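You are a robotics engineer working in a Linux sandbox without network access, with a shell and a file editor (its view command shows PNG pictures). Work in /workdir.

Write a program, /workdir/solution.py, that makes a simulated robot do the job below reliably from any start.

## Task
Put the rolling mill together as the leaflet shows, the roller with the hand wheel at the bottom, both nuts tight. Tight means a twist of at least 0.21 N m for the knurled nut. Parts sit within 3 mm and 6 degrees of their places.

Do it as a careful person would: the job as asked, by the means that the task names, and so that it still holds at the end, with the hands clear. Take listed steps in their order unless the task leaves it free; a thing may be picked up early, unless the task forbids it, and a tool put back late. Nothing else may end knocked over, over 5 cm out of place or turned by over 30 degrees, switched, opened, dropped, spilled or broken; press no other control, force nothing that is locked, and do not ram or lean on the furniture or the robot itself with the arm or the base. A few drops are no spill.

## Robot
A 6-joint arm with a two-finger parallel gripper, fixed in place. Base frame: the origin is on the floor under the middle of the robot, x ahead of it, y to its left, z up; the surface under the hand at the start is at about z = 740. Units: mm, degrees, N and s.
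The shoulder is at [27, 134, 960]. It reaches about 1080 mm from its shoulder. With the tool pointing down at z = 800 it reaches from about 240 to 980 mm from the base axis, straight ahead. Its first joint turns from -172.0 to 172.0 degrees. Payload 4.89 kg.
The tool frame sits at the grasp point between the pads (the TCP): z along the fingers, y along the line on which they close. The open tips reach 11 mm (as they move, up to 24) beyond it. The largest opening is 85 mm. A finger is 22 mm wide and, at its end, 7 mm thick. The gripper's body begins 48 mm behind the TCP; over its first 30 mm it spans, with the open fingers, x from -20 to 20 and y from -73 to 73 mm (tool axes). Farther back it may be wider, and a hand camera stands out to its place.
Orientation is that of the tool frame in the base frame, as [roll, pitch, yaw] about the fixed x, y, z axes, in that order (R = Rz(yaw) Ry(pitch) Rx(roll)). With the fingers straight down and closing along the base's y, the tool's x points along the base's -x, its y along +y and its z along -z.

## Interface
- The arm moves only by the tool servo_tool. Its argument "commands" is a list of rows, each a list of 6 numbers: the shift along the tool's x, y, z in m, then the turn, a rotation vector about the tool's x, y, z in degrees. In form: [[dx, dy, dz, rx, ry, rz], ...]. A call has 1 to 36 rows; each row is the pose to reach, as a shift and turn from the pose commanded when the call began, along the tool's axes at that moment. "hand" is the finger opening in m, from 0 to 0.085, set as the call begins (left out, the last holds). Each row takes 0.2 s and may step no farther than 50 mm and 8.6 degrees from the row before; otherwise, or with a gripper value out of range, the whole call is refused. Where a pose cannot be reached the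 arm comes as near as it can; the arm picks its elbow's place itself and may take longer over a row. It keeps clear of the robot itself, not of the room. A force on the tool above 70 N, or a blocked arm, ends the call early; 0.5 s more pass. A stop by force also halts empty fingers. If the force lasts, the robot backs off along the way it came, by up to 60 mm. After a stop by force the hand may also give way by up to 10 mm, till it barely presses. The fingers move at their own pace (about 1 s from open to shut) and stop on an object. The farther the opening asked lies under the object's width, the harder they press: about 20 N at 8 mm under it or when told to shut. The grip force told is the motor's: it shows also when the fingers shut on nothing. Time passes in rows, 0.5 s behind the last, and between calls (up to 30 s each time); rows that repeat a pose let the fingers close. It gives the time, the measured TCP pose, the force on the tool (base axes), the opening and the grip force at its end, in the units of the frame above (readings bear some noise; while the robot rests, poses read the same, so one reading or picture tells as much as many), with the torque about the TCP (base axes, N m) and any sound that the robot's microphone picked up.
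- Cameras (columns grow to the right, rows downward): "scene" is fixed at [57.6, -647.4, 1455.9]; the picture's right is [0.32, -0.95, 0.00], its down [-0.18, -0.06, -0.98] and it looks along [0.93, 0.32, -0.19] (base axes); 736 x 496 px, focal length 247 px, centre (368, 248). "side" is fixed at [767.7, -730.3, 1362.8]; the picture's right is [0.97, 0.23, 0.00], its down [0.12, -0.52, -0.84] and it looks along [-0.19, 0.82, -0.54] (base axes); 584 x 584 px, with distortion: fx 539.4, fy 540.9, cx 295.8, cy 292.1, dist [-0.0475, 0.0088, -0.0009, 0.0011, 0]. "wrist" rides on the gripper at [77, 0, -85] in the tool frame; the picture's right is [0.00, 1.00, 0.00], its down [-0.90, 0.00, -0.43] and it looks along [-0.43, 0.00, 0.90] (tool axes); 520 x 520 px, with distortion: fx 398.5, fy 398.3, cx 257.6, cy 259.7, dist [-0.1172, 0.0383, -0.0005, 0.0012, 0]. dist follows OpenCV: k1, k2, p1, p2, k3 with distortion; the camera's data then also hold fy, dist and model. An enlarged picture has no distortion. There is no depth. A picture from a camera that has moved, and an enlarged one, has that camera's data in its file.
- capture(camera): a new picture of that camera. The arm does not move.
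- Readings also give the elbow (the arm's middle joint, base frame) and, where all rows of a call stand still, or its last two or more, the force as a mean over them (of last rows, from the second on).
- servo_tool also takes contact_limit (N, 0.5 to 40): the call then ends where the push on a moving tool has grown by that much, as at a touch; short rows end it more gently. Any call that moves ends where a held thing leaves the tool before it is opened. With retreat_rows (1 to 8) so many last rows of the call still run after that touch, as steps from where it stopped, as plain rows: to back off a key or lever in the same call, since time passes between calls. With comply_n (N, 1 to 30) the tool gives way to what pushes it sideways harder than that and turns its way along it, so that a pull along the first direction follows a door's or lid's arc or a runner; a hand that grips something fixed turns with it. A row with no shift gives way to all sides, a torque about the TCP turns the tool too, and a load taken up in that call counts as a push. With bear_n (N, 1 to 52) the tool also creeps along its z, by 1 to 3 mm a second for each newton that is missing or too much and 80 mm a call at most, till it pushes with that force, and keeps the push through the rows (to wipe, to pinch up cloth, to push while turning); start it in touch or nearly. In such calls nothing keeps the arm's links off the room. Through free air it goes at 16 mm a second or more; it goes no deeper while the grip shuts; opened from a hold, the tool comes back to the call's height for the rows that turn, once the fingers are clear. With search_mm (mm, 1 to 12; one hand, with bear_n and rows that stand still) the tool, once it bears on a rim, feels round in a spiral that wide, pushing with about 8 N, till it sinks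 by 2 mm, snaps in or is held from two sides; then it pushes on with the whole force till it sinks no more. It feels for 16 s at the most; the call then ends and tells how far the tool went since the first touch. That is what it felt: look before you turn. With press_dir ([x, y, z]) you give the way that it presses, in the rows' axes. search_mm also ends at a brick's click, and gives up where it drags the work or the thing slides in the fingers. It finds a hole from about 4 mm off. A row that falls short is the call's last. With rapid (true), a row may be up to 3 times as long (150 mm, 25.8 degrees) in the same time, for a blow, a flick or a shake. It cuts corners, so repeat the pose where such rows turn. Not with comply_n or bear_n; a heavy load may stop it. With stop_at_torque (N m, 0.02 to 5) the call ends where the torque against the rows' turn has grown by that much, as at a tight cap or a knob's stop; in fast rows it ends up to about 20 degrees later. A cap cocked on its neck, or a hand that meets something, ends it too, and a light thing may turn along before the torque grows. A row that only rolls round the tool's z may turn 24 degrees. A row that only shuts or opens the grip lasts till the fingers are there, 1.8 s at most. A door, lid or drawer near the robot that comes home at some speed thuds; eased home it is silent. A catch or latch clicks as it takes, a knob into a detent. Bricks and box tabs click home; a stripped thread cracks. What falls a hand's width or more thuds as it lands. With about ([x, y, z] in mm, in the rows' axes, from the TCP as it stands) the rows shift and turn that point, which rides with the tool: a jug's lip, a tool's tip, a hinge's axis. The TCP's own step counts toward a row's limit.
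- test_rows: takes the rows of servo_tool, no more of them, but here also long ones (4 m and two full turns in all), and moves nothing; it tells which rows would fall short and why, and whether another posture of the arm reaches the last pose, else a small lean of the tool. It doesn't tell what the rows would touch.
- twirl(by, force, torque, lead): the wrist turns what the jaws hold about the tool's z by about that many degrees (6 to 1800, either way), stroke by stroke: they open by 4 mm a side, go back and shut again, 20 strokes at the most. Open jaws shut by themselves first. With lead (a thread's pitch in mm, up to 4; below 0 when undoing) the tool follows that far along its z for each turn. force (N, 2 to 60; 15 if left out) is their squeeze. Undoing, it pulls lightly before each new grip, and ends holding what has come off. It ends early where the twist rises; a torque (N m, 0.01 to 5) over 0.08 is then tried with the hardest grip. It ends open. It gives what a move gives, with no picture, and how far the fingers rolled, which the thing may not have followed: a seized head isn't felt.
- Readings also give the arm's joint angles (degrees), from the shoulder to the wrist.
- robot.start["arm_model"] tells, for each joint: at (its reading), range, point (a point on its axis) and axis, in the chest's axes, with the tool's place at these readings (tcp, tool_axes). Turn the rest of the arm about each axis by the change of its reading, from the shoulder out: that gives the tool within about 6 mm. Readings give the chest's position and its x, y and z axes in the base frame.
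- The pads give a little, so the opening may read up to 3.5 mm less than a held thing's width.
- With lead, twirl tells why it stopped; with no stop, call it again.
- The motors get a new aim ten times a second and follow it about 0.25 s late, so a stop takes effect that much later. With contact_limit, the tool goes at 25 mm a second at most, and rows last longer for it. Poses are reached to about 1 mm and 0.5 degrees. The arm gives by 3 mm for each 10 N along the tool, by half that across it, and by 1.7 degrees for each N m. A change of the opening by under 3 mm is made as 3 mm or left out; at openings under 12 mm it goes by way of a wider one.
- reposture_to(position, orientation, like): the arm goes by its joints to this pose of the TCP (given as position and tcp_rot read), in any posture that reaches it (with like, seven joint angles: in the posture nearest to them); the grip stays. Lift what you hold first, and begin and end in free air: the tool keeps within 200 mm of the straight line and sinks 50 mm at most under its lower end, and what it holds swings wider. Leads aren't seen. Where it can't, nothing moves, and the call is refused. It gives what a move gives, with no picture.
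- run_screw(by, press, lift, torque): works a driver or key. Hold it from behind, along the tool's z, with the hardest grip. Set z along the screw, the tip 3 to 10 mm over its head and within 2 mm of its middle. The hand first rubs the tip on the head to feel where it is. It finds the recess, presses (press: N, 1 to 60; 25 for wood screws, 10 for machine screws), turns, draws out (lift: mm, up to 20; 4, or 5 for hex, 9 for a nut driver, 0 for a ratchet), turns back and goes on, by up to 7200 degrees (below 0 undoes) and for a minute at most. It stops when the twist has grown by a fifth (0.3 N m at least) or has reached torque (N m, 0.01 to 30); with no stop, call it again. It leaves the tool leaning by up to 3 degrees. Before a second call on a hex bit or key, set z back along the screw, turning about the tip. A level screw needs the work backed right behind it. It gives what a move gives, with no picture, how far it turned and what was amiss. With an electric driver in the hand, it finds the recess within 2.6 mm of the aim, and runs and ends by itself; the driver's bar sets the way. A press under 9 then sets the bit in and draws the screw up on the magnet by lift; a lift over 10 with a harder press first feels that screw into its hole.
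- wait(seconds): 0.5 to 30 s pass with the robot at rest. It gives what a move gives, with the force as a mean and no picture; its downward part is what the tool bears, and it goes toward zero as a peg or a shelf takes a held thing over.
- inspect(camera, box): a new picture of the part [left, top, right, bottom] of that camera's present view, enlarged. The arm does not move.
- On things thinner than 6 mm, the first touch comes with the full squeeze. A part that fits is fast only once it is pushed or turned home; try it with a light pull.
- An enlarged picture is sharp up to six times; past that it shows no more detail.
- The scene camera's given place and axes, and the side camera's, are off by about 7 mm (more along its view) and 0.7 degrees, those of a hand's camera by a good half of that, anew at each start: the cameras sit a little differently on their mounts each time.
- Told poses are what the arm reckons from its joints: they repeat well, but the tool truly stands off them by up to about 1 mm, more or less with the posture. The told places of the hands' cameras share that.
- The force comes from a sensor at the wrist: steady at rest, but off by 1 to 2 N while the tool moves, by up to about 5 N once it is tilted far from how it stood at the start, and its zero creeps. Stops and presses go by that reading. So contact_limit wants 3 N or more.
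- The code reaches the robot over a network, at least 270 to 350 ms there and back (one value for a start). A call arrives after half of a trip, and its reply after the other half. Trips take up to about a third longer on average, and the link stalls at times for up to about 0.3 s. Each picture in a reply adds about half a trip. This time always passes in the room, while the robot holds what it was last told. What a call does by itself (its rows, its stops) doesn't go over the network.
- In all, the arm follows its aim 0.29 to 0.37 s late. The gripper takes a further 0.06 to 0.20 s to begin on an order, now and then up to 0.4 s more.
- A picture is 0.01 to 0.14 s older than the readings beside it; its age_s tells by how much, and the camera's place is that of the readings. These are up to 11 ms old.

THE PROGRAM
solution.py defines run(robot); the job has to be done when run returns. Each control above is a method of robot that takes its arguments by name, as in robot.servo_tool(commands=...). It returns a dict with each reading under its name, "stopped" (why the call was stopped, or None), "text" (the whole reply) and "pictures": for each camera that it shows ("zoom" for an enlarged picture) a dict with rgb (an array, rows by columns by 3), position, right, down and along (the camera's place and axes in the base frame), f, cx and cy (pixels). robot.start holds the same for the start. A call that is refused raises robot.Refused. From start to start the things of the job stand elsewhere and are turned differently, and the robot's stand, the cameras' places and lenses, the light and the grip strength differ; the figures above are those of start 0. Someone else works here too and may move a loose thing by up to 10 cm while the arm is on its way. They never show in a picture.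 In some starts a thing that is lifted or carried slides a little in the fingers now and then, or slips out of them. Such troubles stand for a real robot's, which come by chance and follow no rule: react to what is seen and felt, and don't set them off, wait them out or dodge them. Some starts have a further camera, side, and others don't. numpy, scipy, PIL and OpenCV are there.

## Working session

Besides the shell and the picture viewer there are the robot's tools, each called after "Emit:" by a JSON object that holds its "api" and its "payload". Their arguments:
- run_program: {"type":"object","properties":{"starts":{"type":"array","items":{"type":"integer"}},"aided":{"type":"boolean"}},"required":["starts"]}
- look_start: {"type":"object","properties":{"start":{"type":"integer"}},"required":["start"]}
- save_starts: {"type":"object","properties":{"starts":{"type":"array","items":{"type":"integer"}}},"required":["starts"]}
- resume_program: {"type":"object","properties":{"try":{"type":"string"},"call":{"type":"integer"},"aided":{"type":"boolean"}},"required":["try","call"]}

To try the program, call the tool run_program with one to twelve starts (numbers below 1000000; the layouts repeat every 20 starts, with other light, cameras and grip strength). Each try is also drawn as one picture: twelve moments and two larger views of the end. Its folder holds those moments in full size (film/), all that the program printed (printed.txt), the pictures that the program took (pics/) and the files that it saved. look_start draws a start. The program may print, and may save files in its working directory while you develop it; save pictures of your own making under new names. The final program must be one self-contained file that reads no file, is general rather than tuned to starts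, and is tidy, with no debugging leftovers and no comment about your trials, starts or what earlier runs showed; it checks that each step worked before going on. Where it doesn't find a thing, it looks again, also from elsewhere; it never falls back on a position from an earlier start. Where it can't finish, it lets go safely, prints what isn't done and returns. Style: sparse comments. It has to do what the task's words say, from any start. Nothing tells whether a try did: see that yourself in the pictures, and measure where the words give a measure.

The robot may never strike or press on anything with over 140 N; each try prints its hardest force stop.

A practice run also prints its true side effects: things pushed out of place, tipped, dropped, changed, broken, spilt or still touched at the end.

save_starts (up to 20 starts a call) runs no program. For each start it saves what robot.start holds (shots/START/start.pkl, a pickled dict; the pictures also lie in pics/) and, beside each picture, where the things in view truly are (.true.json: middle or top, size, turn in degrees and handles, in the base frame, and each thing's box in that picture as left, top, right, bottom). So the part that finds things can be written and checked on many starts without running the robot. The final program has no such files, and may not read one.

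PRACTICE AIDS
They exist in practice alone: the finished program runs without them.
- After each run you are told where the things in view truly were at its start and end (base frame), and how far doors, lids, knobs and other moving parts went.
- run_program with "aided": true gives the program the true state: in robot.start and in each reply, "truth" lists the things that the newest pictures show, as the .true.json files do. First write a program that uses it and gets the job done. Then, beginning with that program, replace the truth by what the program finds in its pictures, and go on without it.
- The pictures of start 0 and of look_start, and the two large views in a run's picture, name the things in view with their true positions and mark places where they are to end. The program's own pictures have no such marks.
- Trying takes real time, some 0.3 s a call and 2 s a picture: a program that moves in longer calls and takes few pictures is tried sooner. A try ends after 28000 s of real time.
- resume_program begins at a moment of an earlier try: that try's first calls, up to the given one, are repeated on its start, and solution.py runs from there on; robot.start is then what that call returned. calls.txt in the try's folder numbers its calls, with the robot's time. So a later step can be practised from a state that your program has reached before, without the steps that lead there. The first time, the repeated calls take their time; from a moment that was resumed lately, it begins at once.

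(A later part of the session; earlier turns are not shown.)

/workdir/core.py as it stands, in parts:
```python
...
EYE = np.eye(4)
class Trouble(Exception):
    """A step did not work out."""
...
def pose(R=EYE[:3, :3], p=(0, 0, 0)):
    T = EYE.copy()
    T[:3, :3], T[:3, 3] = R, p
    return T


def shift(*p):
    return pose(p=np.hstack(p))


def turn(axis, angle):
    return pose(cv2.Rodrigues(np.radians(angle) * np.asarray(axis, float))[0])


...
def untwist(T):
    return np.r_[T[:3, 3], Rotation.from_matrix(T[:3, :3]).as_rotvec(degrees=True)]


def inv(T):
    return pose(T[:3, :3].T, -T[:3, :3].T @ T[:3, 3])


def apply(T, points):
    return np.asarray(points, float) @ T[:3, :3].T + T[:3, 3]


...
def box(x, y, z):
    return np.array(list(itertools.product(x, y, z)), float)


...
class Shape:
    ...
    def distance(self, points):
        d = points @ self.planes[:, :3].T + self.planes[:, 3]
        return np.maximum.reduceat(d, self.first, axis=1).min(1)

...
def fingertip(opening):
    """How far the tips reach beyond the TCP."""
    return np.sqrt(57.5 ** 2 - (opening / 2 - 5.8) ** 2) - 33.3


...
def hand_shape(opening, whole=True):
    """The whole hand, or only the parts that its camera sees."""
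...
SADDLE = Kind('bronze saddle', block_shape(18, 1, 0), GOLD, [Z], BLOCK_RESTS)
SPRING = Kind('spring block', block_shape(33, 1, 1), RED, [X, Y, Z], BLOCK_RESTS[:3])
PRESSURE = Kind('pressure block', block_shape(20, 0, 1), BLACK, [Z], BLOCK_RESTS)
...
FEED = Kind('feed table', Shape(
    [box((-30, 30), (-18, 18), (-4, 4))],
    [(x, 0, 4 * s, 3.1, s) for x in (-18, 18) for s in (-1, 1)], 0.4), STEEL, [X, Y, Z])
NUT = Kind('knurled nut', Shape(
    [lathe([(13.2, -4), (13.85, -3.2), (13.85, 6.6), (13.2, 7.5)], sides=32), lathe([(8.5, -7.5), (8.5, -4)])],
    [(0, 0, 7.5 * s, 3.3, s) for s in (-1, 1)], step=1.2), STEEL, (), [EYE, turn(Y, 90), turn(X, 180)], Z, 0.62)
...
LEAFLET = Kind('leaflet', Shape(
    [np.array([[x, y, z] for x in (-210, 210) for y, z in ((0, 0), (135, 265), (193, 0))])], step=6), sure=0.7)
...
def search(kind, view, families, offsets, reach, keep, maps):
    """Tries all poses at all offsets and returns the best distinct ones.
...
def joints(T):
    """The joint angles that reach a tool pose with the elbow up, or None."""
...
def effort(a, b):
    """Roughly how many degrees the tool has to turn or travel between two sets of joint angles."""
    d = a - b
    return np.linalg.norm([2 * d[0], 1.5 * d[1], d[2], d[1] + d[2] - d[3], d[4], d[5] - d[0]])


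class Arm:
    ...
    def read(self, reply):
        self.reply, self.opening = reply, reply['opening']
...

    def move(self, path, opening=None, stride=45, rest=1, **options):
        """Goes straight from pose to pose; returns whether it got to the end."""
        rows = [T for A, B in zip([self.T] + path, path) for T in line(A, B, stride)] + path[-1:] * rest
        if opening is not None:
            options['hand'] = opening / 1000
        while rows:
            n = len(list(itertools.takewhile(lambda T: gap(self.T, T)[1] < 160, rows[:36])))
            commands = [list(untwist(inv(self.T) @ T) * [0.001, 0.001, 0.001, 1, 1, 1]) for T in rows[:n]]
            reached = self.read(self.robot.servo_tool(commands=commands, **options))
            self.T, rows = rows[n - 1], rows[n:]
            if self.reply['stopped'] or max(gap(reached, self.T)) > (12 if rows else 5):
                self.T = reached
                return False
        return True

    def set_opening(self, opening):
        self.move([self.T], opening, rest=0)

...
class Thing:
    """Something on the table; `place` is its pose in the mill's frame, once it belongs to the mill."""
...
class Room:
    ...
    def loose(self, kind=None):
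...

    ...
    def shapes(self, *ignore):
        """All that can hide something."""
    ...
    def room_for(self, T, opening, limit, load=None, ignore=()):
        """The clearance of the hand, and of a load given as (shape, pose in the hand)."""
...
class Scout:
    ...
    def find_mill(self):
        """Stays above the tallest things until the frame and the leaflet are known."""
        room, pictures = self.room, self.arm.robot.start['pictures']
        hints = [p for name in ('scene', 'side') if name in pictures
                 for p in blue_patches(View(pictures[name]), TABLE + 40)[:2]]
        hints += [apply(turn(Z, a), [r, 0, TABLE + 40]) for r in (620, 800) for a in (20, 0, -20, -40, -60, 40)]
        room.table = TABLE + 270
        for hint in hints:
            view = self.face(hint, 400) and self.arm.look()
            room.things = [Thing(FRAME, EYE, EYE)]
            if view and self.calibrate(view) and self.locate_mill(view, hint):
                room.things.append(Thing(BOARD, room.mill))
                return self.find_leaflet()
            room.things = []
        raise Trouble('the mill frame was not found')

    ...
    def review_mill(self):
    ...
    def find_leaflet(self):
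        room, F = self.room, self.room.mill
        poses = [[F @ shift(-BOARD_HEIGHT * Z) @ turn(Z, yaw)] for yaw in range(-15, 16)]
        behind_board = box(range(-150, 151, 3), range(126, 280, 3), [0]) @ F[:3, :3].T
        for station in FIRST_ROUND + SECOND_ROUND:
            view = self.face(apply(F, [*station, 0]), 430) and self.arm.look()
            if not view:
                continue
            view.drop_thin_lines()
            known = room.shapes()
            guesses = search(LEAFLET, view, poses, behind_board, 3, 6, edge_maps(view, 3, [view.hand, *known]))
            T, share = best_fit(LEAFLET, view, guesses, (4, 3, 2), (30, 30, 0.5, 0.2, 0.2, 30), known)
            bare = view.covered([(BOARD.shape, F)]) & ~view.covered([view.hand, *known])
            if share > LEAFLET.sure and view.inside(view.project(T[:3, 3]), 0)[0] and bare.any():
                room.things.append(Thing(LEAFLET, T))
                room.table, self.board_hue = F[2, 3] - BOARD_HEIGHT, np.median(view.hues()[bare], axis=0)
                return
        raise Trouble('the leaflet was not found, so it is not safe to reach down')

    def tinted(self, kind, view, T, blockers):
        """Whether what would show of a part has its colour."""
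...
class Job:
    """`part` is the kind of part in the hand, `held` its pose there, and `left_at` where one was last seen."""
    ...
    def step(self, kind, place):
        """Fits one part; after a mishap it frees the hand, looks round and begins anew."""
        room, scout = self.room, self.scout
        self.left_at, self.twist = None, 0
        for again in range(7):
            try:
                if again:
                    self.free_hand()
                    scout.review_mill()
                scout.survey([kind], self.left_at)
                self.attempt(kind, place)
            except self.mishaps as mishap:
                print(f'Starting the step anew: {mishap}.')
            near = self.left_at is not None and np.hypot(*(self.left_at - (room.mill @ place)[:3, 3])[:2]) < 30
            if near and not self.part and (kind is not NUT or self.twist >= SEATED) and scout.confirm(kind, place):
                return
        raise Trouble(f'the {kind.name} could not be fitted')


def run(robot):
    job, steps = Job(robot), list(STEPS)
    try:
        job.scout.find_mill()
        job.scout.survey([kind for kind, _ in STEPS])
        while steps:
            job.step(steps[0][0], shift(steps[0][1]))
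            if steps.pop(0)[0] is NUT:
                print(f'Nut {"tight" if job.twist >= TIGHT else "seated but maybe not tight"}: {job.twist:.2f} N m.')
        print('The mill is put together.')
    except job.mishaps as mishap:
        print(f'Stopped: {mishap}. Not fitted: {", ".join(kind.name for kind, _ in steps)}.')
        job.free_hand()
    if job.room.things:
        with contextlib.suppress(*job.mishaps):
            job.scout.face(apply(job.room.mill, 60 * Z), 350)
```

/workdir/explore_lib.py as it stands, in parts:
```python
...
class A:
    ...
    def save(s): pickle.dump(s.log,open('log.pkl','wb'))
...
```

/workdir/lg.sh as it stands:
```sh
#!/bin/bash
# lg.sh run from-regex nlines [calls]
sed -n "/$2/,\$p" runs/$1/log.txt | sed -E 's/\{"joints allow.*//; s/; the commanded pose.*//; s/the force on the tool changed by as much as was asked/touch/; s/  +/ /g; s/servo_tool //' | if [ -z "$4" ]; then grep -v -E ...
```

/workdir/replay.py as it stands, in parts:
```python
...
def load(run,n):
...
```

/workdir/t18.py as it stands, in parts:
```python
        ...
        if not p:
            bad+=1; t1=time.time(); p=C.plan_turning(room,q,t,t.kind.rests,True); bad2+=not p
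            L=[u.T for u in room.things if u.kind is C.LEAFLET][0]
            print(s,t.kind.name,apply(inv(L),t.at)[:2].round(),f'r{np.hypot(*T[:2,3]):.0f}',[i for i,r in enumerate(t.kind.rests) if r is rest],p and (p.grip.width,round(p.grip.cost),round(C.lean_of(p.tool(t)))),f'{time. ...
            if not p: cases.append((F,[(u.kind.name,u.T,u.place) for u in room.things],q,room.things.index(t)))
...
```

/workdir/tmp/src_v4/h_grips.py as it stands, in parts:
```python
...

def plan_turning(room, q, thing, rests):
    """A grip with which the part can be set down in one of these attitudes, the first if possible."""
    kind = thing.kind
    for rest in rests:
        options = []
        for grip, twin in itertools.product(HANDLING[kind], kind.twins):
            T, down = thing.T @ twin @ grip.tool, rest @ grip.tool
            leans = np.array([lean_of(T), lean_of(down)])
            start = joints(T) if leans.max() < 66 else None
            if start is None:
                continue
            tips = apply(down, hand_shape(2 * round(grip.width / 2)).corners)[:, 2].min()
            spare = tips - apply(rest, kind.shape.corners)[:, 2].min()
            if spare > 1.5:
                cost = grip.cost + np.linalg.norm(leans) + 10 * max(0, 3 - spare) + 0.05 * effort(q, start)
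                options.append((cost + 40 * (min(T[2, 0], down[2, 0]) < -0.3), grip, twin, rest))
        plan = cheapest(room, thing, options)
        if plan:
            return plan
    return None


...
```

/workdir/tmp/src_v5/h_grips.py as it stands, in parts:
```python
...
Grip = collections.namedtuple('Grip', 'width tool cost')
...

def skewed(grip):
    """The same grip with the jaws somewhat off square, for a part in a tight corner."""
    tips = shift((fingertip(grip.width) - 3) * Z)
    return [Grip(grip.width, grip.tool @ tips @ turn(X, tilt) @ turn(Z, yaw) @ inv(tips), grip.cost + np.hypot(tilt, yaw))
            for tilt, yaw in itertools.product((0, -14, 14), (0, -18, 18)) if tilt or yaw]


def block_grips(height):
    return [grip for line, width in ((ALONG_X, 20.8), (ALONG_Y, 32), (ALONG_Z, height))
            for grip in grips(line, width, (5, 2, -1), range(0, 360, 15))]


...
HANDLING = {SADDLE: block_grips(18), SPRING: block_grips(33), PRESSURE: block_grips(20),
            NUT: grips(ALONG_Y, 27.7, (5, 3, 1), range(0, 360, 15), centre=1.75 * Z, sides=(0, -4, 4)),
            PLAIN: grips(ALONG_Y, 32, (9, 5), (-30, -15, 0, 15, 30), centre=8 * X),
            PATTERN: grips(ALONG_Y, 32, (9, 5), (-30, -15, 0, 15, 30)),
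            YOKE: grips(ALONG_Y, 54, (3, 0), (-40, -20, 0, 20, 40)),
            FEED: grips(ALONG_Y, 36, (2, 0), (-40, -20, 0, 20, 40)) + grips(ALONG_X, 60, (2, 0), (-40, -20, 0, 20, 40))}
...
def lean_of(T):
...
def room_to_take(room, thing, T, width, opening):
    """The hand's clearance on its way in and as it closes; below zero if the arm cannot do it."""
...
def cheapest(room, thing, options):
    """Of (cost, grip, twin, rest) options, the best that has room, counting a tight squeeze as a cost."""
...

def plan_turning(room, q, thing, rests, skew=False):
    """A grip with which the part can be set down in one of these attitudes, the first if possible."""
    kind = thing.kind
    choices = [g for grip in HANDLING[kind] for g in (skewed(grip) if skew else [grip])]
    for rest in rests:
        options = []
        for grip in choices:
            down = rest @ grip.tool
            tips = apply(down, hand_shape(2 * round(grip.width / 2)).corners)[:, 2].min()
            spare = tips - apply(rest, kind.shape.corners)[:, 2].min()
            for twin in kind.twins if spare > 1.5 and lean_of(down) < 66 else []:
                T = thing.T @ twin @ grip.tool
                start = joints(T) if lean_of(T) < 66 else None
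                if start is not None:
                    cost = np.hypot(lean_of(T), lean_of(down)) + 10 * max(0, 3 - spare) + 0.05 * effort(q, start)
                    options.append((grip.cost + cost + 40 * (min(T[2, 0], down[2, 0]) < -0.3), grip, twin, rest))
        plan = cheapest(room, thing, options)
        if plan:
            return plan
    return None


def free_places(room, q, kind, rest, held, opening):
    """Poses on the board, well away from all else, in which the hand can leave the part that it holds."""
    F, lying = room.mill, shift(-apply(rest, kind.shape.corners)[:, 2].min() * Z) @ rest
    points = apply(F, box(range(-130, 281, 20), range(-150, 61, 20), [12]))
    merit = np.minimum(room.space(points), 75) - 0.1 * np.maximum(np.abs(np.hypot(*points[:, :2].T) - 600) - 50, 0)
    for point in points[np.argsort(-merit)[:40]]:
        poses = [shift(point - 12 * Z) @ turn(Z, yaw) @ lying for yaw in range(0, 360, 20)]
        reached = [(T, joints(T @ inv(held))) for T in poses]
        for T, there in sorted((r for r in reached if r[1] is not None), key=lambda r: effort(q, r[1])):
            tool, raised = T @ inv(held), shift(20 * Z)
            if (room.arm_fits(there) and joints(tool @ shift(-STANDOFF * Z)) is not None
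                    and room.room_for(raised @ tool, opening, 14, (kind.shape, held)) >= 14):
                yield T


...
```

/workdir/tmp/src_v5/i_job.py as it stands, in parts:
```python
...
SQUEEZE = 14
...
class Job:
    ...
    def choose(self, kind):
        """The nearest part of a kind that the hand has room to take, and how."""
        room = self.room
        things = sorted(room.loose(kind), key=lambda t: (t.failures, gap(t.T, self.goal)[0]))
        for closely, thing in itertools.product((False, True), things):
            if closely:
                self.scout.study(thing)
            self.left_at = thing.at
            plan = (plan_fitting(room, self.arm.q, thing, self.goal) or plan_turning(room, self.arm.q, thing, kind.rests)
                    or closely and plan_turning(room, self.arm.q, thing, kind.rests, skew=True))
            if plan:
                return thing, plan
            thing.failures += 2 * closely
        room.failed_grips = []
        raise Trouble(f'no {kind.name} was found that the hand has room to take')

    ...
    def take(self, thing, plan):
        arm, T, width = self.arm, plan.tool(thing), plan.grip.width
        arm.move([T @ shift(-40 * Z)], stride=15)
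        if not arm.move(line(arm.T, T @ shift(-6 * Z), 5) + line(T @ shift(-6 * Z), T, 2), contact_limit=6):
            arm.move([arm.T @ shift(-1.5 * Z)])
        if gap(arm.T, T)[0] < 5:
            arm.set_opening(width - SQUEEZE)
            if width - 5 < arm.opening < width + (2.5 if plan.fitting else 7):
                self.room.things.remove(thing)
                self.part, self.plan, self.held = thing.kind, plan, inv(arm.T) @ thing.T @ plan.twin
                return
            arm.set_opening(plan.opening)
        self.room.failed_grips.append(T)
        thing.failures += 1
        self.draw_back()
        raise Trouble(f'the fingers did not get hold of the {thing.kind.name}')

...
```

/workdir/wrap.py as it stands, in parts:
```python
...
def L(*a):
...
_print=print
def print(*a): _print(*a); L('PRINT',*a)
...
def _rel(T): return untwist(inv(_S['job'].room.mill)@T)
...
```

```bash
cd /workdir; for r in 200:yoke 204:pattern 209:plain; do echo "== $r"; ./lg.sh 017_start${r%%:*} "INJECT ${r##*:}" 26 | cut -c1-130; done; python3 - <<'EOF'
from PIL import Image
import glob
ims=[]
for s in (200,204,209):
    im=Image.open(f'runs/017_start{s}/film.png'); w,h=im.size; ims.append(im.crop((760,600,1160,1000)).resize((520,520)))
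o=Image.new('RGB',(1560,520))
for i,im in enumerate(ims): o.paste(im,(520*i,0))
o.save('tmp/ends.png')
EOF
```

```text
== 200:yoke
INJECT yoke carry [-122.93 -68.98 126.07 0.09 -0.05 0.19]
 [180] 1 {'hand': 0.074} t=394 p=[470.3, 121.8, 890.5] F=[-0.1, 0.2, -0.4] op=74.9 g=0.0 {'heard': 'thud'}
PRINT Starting the step anew: the yoke slipped out of the fingers.
identify: True [-132. -72. 18.] v197 yoke=0.96
search_mill: yoke False
survey: 
 yoke [-123.47 -72.61 19.95] tilt 37
refresh: True [-123.34 -72.51 20.05 -1.12 -56.2 168.38] v199 yoke=0.98
study: [-123.34 -72.51 20.05 -1.12 -56.2 168.38]
approach: TROUBLE no yoke was found that the hand has room to take v199 yoke=0.98
PRINT Starting the step anew: no yoke was found that the hand has room to take.
identify: False [-127.81 -66.73 22.51] v204 yoke=0.97
search_mill: yoke True
identify: False [-133.02 -69.37 24.53] v217 yoke=0.96
identify: True [260.64 -91.11 12.1 ] v228 feed table=0.92
identify: True [195.91 -99.49 8.27] v229 knurled nut=0.79
survey: 
 yoke [-123.1 -72.51 19.93] tilt 37
refresh: True [-123.2 -72.62 19.74 -1.32 -56.1 168.43] v237 yoke=0.97
study: [-123.2 -72.62 19.74 -1.32 -56.1 168.43]
approach: TROUBLE no yoke was found that the hand has room to take v237 yoke=0.97
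PRINT Starting the step anew: no yoke was found that the hand has room to take.
search_mill: yoke True
identify: False [-111.86 -74.79 28.09] v252 yoke=0.65
identify: True [33.93 21.96 23.31] v257 yoke=0.75
survey: 
== 204:pattern
INJECT pattern roller carry [-168.79 -15.13 125.16 0.09 0.1 0. ]
PRINT Starting the step anew: the pattern roller slipped out of the fingers.
identify: True [-185.05 16.98 15.32] v171 pattern roller=0.84
survey: 
 pattern roller [-183.62 10.78 14.29] tilt 0
refresh: True [-182.81 10.62 14.89 0.29 -0.24 -164.1 ] v173 pattern roller=0.85
study: [-182.81 10.62 14.89 0.29 -0.24 -164.1 ]
approach: TROUBLE no pattern roller was found that the hand has room to take v173 pattern roller=0.85
PRINT Starting the step anew: no pattern roller was found that the hand has room to take.
identify: False [-166.79 16. 21.78] v178 pattern roller=0.85
identify: False [-187.92 14.24 26.68] v179 pattern roller=0.77
search_mill: pattern roller True
identify: False [-197.04 12.78 20.94] v192 pattern roller=0.86
identify: False [-164.09 11.32 7.02] v193 pattern roller=0.57
survey: 
 pattern roller [-182.88 10.68 14.97] tilt 0
refresh: True [-182.66 10.45 14.83 0.61 -0.2 -164.15] v211 pattern roller=0.78
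study: [-182.66 10.45 14.83 0.61 -0.2 -164.15]
approach: TROUBLE no pattern roller was found that the hand has room to take v211 pattern roller=0.78
PRINT Starting the step anew: no pattern roller was found that the hand has room to take.
identify: False [-192.64 14.33 26.96] v216 pattern roller=0.85
search_mill: pattern roller True
identify: False [-166.7 10.73 15.43] v229 pattern roller=0.81
identify: True [260.65 -95.79 15.01] v240 feed table=0.97
survey: 
 pattern roller [-182.66 10.44 14.87] tilt 0
== 209:plain
INJECT plain roller carry [-58.54 25.08 186. -0.04 -0.24 -0.04]
PRINT Starting the step anew: the plain roller slipped out of the fingers.
identify: False [-72. 102. 132.] v86 plain roller=0.31
identify: False [-72. 102. 132.] v88 plain roller=0.27
identify: False [-72. 102. 132.] v90 plain roller=0.32
identify: False [-72. 102. 132.] v92 plain roller=0.26
identify: False [-42. 102. 138.] v94 plain roller=0.33
identify: False [-42. 102. 138.] v96 plain roller=0.22
identify: False [-42. 102. 138.] v98 plain roller=0.23
identify: False [-42. 102. 138.] v100 plain roller=0.22
identify: False [-54. 102. 114.] v102 plain roller=0.32
identify: False [-54. 102. 114.] v104 plain roller=0.21
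identify: False [-54. 102. 114.] v106 plain roller=0.21
identify: False [-54. 102. 114.] v108 plain roller=0.26
search_mill: plain roller True
identify: True [ 180.3 -200.08 9.14] v119 knurled nut=0.71
identify: False [ 272.89 -106.78 35.3 ] v124 plain roller=0.28
identify: False [ 270.98 -106.93 35.51] v125 plain roller=0.28
identify: False [ 273.1 -105.66 33.66] v126 plain roller=0.28
identify: True [259.04 -91.52 10.6 ] v127 feed table=0.91
identify: True [ 195.71 -205.82 9.21] v128 knurled nut=0.68
approach: TROUBLE no plain roller was found that the hand has room to take v134 pattern roller=0.67 yoke=0.80 plain roller=0.23
PRINT Starting the step anew: no plain roller was found that the hand has room to take.
identify: False [-18. 30. 60.] v148 plain roller=0.24
identify: False [-18. 30. 60.] v150 plain roller=0.33
identify: False [-18. 30. 60.] v152 plain roller=0.26
```

View /workdir/tmp/ends.png

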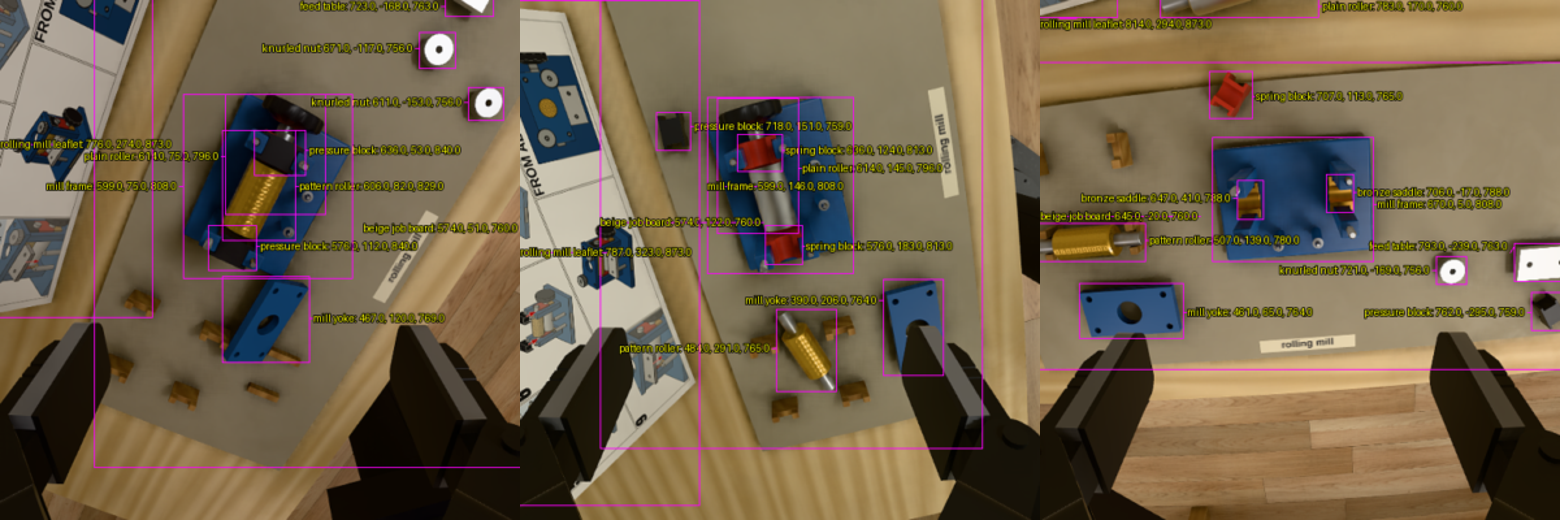

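```bash
cd /workdir && export OMP_NUM_THREADS=1 OPENBLAS_NUM_THREADS=1 && python3 - <<'EOF'
def sub(path, a, b):
    s=open(path).read(); assert s.count(a)==1,(path,a,s.count(a)); open(path,'w').write(s.replace(a,b))
s=open('src/h_grips.py').read()
a=s.index('def skewed'); b=s.index('def block_grips')
s=s[:a]+s[b:]
s=s.replace('def plan_turning(room, q, thing, rests, skew=False):','def plan_turning(room, q, thing, rests):')
s=s.replace('''    choices = [g for grip in HANDLING[kind] for g in (skewed(grip) if skew else [grip])]
''','').replace('for grip in choices:','for grip in HANDLING[kind]:')
s=s.replace('def free_places(','''def pinches(points, side):
    """Where jaws that come along z, at x = side, would meet a part at two points that face each other.

    Yields the width, the jaws' middle, the depth of their tips, and a cost.
    """
    strip = points[np.abs(points[:, 0] - side) < 11]
    for depth in strip[:, 2].min() + np.arange(4, 36, 2.5) if len(strip) else []:
        between = strip[strip[:, 2] < depth]
        low, high = between[:, 1].min(), between[:, 1].max()
        firm = between[between[:, 2] < depth - 2]
        a, b = (firm[np.abs(firm[:, 1] - end) < 0.8][:, ::2] for end in (low, high))
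        if len(a) and len(b) and 7 < high - low < 66:
            slant = np.linalg.norm(a[:, None] - b, axis=2).min() / (high - low)
            overlap = depth - max(a[:, 1].min(), b[:, 1].min())
            if slant < 0.45:
                yield high - low, (low + high) / 2, depth, 60 * slant + 4 * max(0, 7 - overlap) + abs(side)


def plan_rescue(room, q, thing):
    """Any grip that can carry an awkwardly lying part, as it is, to a free place."""
    rest, shape, options = pose(thing.T[:3, :3]), thing.kind.shape, []
    points = apply(rest, shape.skin)
    leans = [(0, 0), *itertools.product((12, 24, 38, 52), range(0, 360, 30))]
    for (lean, azimuth), yaw in itertools.product(leans, range(0, 360, 15)):
        R = turn(Z, azimuth) @ turn(Y, 180 + lean) @ turn(Z, yaw)
        start = joints(shift(thing.at) @ R @ shift(-20 * Z))
        for side in np.linspace(-0.45, 0.45, 5) * shape.radius if start is not None else []:
            for width, middle, depth, cost in pinches(apply(inv(R), points), side):
                tool = R @ shift(side, middle, depth - fingertip(width))
                if apply(tool, hand_shape(2 * round(width / 2)).corners)[:, 2].min() > points[:, 2].min() - 4:
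                    options.append((cost + lean / 2 + 0.05 * effort(q, start), Grip(width, inv(rest) @ tool, 0), EYE, rest))
    return cheapest(room, thing, options)


def free_places(''')
open('src/h_grips.py','w').write(s)
sub('src/i_job.py','''or closely and plan_turning(room, self.arm.q, thing, kind.rests, skew=True))''','''or closely and plan_rescue(room, self.arm.q, thing))''')
sub('src/i_job.py','''            if width - 5 < arm.opening < width + (2.5 if plan.fitting else 7):
                self.room.things.remove(thing)
''','''            while not plan.fitting and 8 < arm.opening < width - 5:
                width = arm.opening
                arm.set_opening(max(width - SQUEEZE, 0))
            if width - 5 < arm.opening < width + (2.5 if plan.fitting else 7):
                plan.grip = plan.grip._replace(width=width)
                self.room.things.remove(thing)
''')
sub('src/i_job.py','''            arm.set_opening(width - SQUEEZE)
            while''','''            arm.set_opening(max(width - SQUEEZE, 0))
            while''')
EOF
./build.sh; cat > t19.py <<'EOF'
from replay import *
import time
for run,n,kind in (('017_start200',199,C.YOKE),('017_start204',173,C.PATTERN),('013_start147',188,C.PRESSURE)):
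    v,room,sc,r=load('runs/'+run,n)
    t=room.loose(kind)[0]; t0=time.time(); p=C.plan_rescue(room,r['q'],t)
    print(run,untwist(inv(room.mill)@t.T).round(0),p and (round(p.grip.width,1),round(p.opening),untwist(p.grip.tool).round(0),round(C.lean_of(p.tool(t))),C.room_to_take(room,t,p.tool(t),p.grip.width,p.opening), room.room_for(p.tool(t),p.opening,5)),f'{time.time()-t0:.1f}s')
EOF
python3 t19.py; sed -i 's/C.plan_turning(room,q,t,t.kind.rests,True)/C.plan_rescue(room,q,t)/; s/(p.grip.width,round(p.grip.cost)/(round(p.grip.width),0/' t18.py; python3 t18.py 1 200 > tmp/mc1.txt & python3 t18.py 2 200 > tmp/mc2.txt; wait; tail -n 14 tmp/mc1.txt; tail -n1 tmp/mc2.txt
```

```text
017_start200 [-123.  -73.   20.   -1.  -56.  168.] (np.float64(21.5), 38, array([  -8.,  -28.,   15., -149.,   19.,   -7.]), 12, 4, np.float64(-0.7348537318472506)) 2.5s
017_start204 [-184.   11.   14.    0.   -0. -164.] (np.float64(66.0), 82, array([  -0.,   -3.,   14., -147.,  -83.,   -9.]), 12, 4, np.float64(4.788560702702476)) 3.1s
013_start147 [248. 180.  -0.   0.   0.  41.] (np.float64(27.7), 44, array([ -9., -18.,  20., -65., 143.,  14.]), 24, 4, np.float64(3.4217399570060536)) 0.8s
14 pressure block [350. -51.] r1024 [0] (33, 0, 12) 1s
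7 pressure block [260.  13.] r1021 [1] (38, 0, 38) 1s
18 pressure block [310. -49.] r1019 [0] (21, 0, 12) 1s
6 bronze saddle [317. -61.] r1054 [0] (32, 0, 24) 1s
12 bronze saddle [257.  25.] r1061 [0] (24, 0, 24) 1s
7 pressure block [263.   9.] r1020 [3] (38, 0, 24) 1s
14 pressure block [358. -47.] r1032 [0] (39, 0, 24) 1s
12 bronze saddle [250.  35.] r1063 [0] (10, 0, 24) 1s
7 pressure block [241.  30.] r1018 [0] (34, 0, 24) 1s
7 pressure block [266.   4.] r1019 [0] (38, 0, 38) 1s
7 pressure block [242.  30.] r1018 [1] (7, 0, 38) 2s
12 bronze saddle [242.   9.] r1040 [0] (32, 0, 38) 1s
6 bronze saddle [291. -68.] r1029 [0] (22, 0, 24) 1s
2108 110 0
2108 113 0
```

```bash
cd /workdir && export OMP_NUM_THREADS=1 OPENBLAS_NUM_THREADS=1 && python3 - <<'EOF'
s=open('src/h_grips.py').read()
a=s.index('def pinches'); b=s.index('def free_places')
s=s[:a]+'''def pinches(points, side):
    """Where jaws that come along z, at x = side, would meet a part at two points that face each other.

    Yields the width, the point amid the fingertips, and a cost.
    """
    strip = points[np.abs(points[:, 0] - side) < 11]
    for depth in strip[:, 2].min() + np.arange(4, 36, 2.5) if len(strip) else []:
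        between = strip[strip[:, 2] < depth]
        low, high = between[:, 1].min(), between[:, 1].max()
        firm = between[(between[:, 2] < depth - 2) & (np.abs(between[:, 0] - side) < 8.5)]
        a, b = (firm[np.abs(firm[:, 1] - end) < 0.8] for end in (low, high))
        if len(a) and len(b) and 7 < high - low < 66:
            slant = np.linalg.norm(a[:, None, ::2] - b[:, ::2], axis=2).min() / (high - low)
            overlap, aside = depth - max(a[:, 2].min(), b[:, 2].min()), np.hypot(side, (low + high) / 2)
            if slant < 0.45 and aside < 30:
                cost = 60 * slant + 4 * max(0, 7 - overlap) + 1.5 * aside + 20 / min(len(a), len(b))
                yield high - low, (side, (low + high) / 2, depth), cost


def plan_rescue(room, q, thing):
    """Any grip that can carry an awkwardly lying part, as it is, to a free place."""
    rest, shape, options = pose(thing.T[:3, :3]), thing.kind.shape, []
    solid = box(*(np.arange(low + 0.5, high, 2.5) for low, high in zip(shape.low, shape.high)))
    points = apply(rest, np.vstack([shape.skin, solid[np.abs(shape.distance(solid) + 1.3) < 1.3]]))
    level_axis = rest[:2, np.argmin(np.abs(rest[2, :3]) + [0, 0.1, 0.1])]
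    square = np.degrees(np.arctan2(level_axis[1], level_axis[0]))
    leans = [(0, 0), *itertools.product((12, 24, 38, 52), range(0, 360, 30))]
    for (lean, azimuth), yaw in itertools.product(leans, range(0, 360, 15)):
        R = turn(Z, square + azimuth) @ turn(Y, 180 + lean) @ turn(Z, yaw)
        start, seen = joints(shift(thing.at) @ R @ shift(-20 * Z)), apply(inv(R), points)
        for side in np.linspace(-0.4, 0.4, 5) * shape.radius if start is not None else []:
            for width, tips, cost in pinches(seen, side):
                tool = R @ shift(tips) @ shift(-fingertip(width) * Z)
                if apply(tool, hand_shape(2 * round(width / 2)).corners)[:, 2].min() > points[:, 2].min() - 4:
                    grip = Grip(width, inv(rest) @ tool, cost)
                    options.append((cost + lean / 2 + 0.05 * effort(q, start), grip, EYE, rest))
    return cheapest(room, thing, options)


'''+s[b:]
open('src/h_grips.py','w').write(s)
EOF
./build.sh; sed -i 's/round(p.opening),/round(p.opening),round(p.grip.cost),/' t19.py; python3 t19.py; sed -i 's/(round(p.grip.width),0/(round(p.grip.width),round(p.grip.cost)/' t18.py; python3 t18.py 1 100 > tmp/mc1.txt & python3 t18.py 2 100 > tmp/mc2.txt; wait; tail -n 14 tmp/mc1.txt; tail -n1 tmp/mc2.txt
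```

```text
017_start200 [-123.  -73.   20.   -1.  -56.  168.] (np.float64(10.4), 26, 4, array([  0., -32.,   0., -91.,   0.,   0.]), 52, 4, 5) 3.0s
017_start204 [-184.   11.   14.    0.   -0. -164.] (np.float64(31.9), 48, 18, array([  12.,   -0.,   15., -180.,   -0.,    0.]), 0, 4, np.float64(4.2095105784716935)) 3.9s
013_start147 [248. 180.  -0.   0.   0.  41.] (np.float64(22.7), 39, 44, array([  -7.,  -17.,   26., -101.,  101.,   13.]), 38, 4, 5) 2.2s
12 bronze saddle [242.   9.] r1039 [0] (23, 28, 24) 1s
7 pressure block [244.  32.] r1021 [0] (35, 49, 24) 2s
7 pressure block [264.  35.] r1038 [0] (38, 22, 52) 2s
18 pressure block [289. -45.] r1004 [3] (32, 12, 12) 2s
8 bronze saddle [330. -37.] r988 [3] (21, 6, 12) 2s
12 bronze saddle [250.  23.] r1055 [2] (29, 13, 24) 1s
7 pressure block [258.  31.] r1031 [2] (21, 25, 24) 1s
6 bronze saddle [332. -63.] r1064 [3] (21, 12, 24) 1s
7 pressure block [262.  24.] r1029 [0] (21, 11, 24) 1s
12 bronze saddle [254.  18.] r1054 [0] (21, 18, 24) 1s
6 bronze saddle [331. -60.] r1065 [3] (32, 16, 24) 1s
7 pressure block [233.  22.] r1007 [3] (39, 31, 12) 3s
12 bronze saddle [243.   8.] r1039 [2] (29, 23, 38) 1s
899 42 0
837 46 1
```

```bash
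cd /workdir && export OMP_NUM_THREADS=1 OPENBLAS_NUM_THREADS=1 && python3 - <<'EOF'
def sub(path, a, b):
    s=open(path).read(); assert s.count(a)==1,(path,a,s.count(a)); open(path,'w').write(s.replace(a,b))
sub('src/g_scout.py','''            known = room.shapes()
            guesses = search(LEAFLET''','''            earlier = [t for t in room.things if t.kind is LEAFLET]
            known = room.shapes(*earlier)
            guesses = search(LEAFLET''')
sub('src/g_scout.py','''                room.things.append(Thing(LEAFLET, T))
''','''                room.things = [t for t in room.things if t not in earlier] + [Thing(LEAFLET, T)]
''')
sub('src/g_scout.py','''                return
        raise Trouble('the leaflet was not found, so it is not safe to reach down')
''','''                return True
        return False
''')
sub('src/g_scout.py','''                return self.find_leaflet()
''','''                return
''')
sub('src/i_job.py','''        job.scout.find_mill()
''','''        job.scout.find_mill()
        if not job.scout.find_leaflet():
            raise Trouble('the leaflet was not found, so it is not safe to reach down')
''')
sub('src/i_job.py','''                    scout.review_mill()
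''','''                    scout.review_mill()
                if again > 1:
                    scout.find_leaflet()
''')
EOF
./lg.sh 016_start167 'study' 12; cat > inject.py <<'EOF'


# ---- injected drops (practice only)
_carry=Job.carry; _I={}
def carry(s,path,**o):
    if 'rng' not in _I: _I['rng']=np.random.default_rng(int(s.arm.lens['rgb'].sum())); _I['done']=set()
    rng=_I['rng']; key=tuple(np.round(_rel(s.goal)[:3]/10))
    if o.get('stride')==30 and s.plan.fitting and key not in _I['done']:
        _I['done'].add(key)
        if rng.random()<DROP.get(s.part,0):
            _carry(s,path[:max(1,round(rng.uniform(0.6,1.0)*len(path)))],**o)
            L('INJECT',s.part.name,_rel(s.arm.T@s.held)); _print('INJECT',s.part.name,_rel(s.arm.T@s.held)[:3].round())
            s.arm.set_opening(min(85,s.plan.grip.width+20)); s.arm.set_opening(s.plan.grip.width-SQUEEZE)
            return _carry(s,[s.arm.T])
    return _carry(s,path,**o)
Job.carry=carry
DROP={SADDLE:0.5,SPRING:0.5,PRESSURE:0.5,NUT:0.5,FEED:0.5}
_rescue=plan_rescue
def plan_rescue(room,q,t):
    p=_rescue(room,q,t); L('rescue:',_rel(t.T),p and (round(p.grip.width),round(p.grip.cost),untwist(p.grip.tool).round(0))); return p
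EOF
./build.sh; (timeout 500 python3 mock.py 2 0 0 0 | tail -3| cut -c1-100) & (timeout 500 python3 mock.py 5 0.3 0.1 0.3 | tail -4 | cut -c1-100); wait; cat core.py wrap.py inject.py > solution.py; rm -rf tmp/src_v6; cp -r src tmp/src_v6
```

```text
study: [ 246.31 180.48 0.63 -0.15 0.06 -139.18]
refresh: True [ 246.05 180.57 0.08 2.08 -0.74 -139.41] v185 pressure block=0.92
approach: pressure block rest [0. 0. 0.] w=20.8 open=36.8 cost=34.80350850198276 lean=15
take: [ -0.07 0.23 21.99 138.3 -100.48 16.98]
leads_on: True [ -30. -150. 10. 0.03 0.12 30.18]
sight_part: False [ -0.07 0.23 21.99 138.3 -100.48 16.98] v191 pressure block=0.48
 [193] 11 {'contact_limit': 4} t=424 p=[335.0, -485.7, 783.5] F=[-0.2, -0.2, 0.3] op=20.8 g=40.8 STOP stopped in row 9: touch
set_down: [ -30. -150. 10. 0.03 0.12 30.18]
refresh: True [ -28.91 -148.3 10.39 0.05 0.12 48.18] v197 pressure block=0.93
refresh: True [ -29.42 -148.06 10.13 0.05 0.12 48.25] v199 pressure block=0.95
approach: pressure block direct w=20.8 open=36.8 cost=0 lean=0
take: [ 0. 0. 25.52 127.28 -127.28 0. ]
Traceback (most recent call last):
  File "/workdir/mock.py", line 121, in <module>
    seed=int(sys.argv[1]); m=Mock(seed,*map(float,sys.argv[2:5])); os.makedirs(f'tmp/mock{seed}',exist_ok=True); src=open('solution.py').read(); os.chdir(f'tmp/mock{seed}'); os.system('rm -f *')
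                             ~~~~^^^^^^^^^^^^^^^^^^^^^^^^^^^^^^^^
  File "/workdir/mock.py", line 36, in __init__
    r=pickle.load(open(rec,'rb')); K={k.name:k for k in vars(C).values() if isinstance(k,Kind)}
                  ~~~~^^^^^^^^^^
FileNotFoundError: [Errno 2] No such file or directory: 'runs/008_start3/v030.pkl'
Traceback (most recent call last):
  File "/workdir/mock.py", line 121, in <module>
    seed=int(sys.argv[1]); m=Mock(seed,*map(float,sys.argv[2:5])); os.makedirs(f'tmp/mock{seed}',exist_ok=True); src=open('solution.py').read(); os.chdir(f'tmp/mock{seed}'); os.system('rm -f *')
                             ~~~~^^^^^^^^^^^^^^^^^^^^^^^^^^^^^^^^
  File "/workdir/mock.py", line 36, in __init__
    r=pickle.load(open(rec,'rb')); K={k.name:k for k in vars(C).values() if isinstance(k,Kind)}
                  ~~~~^^^^^^^^^^
FileNotFoundError: [Errno 2] No such file or directory: 'runs/008_start3/v030.pkl'
```

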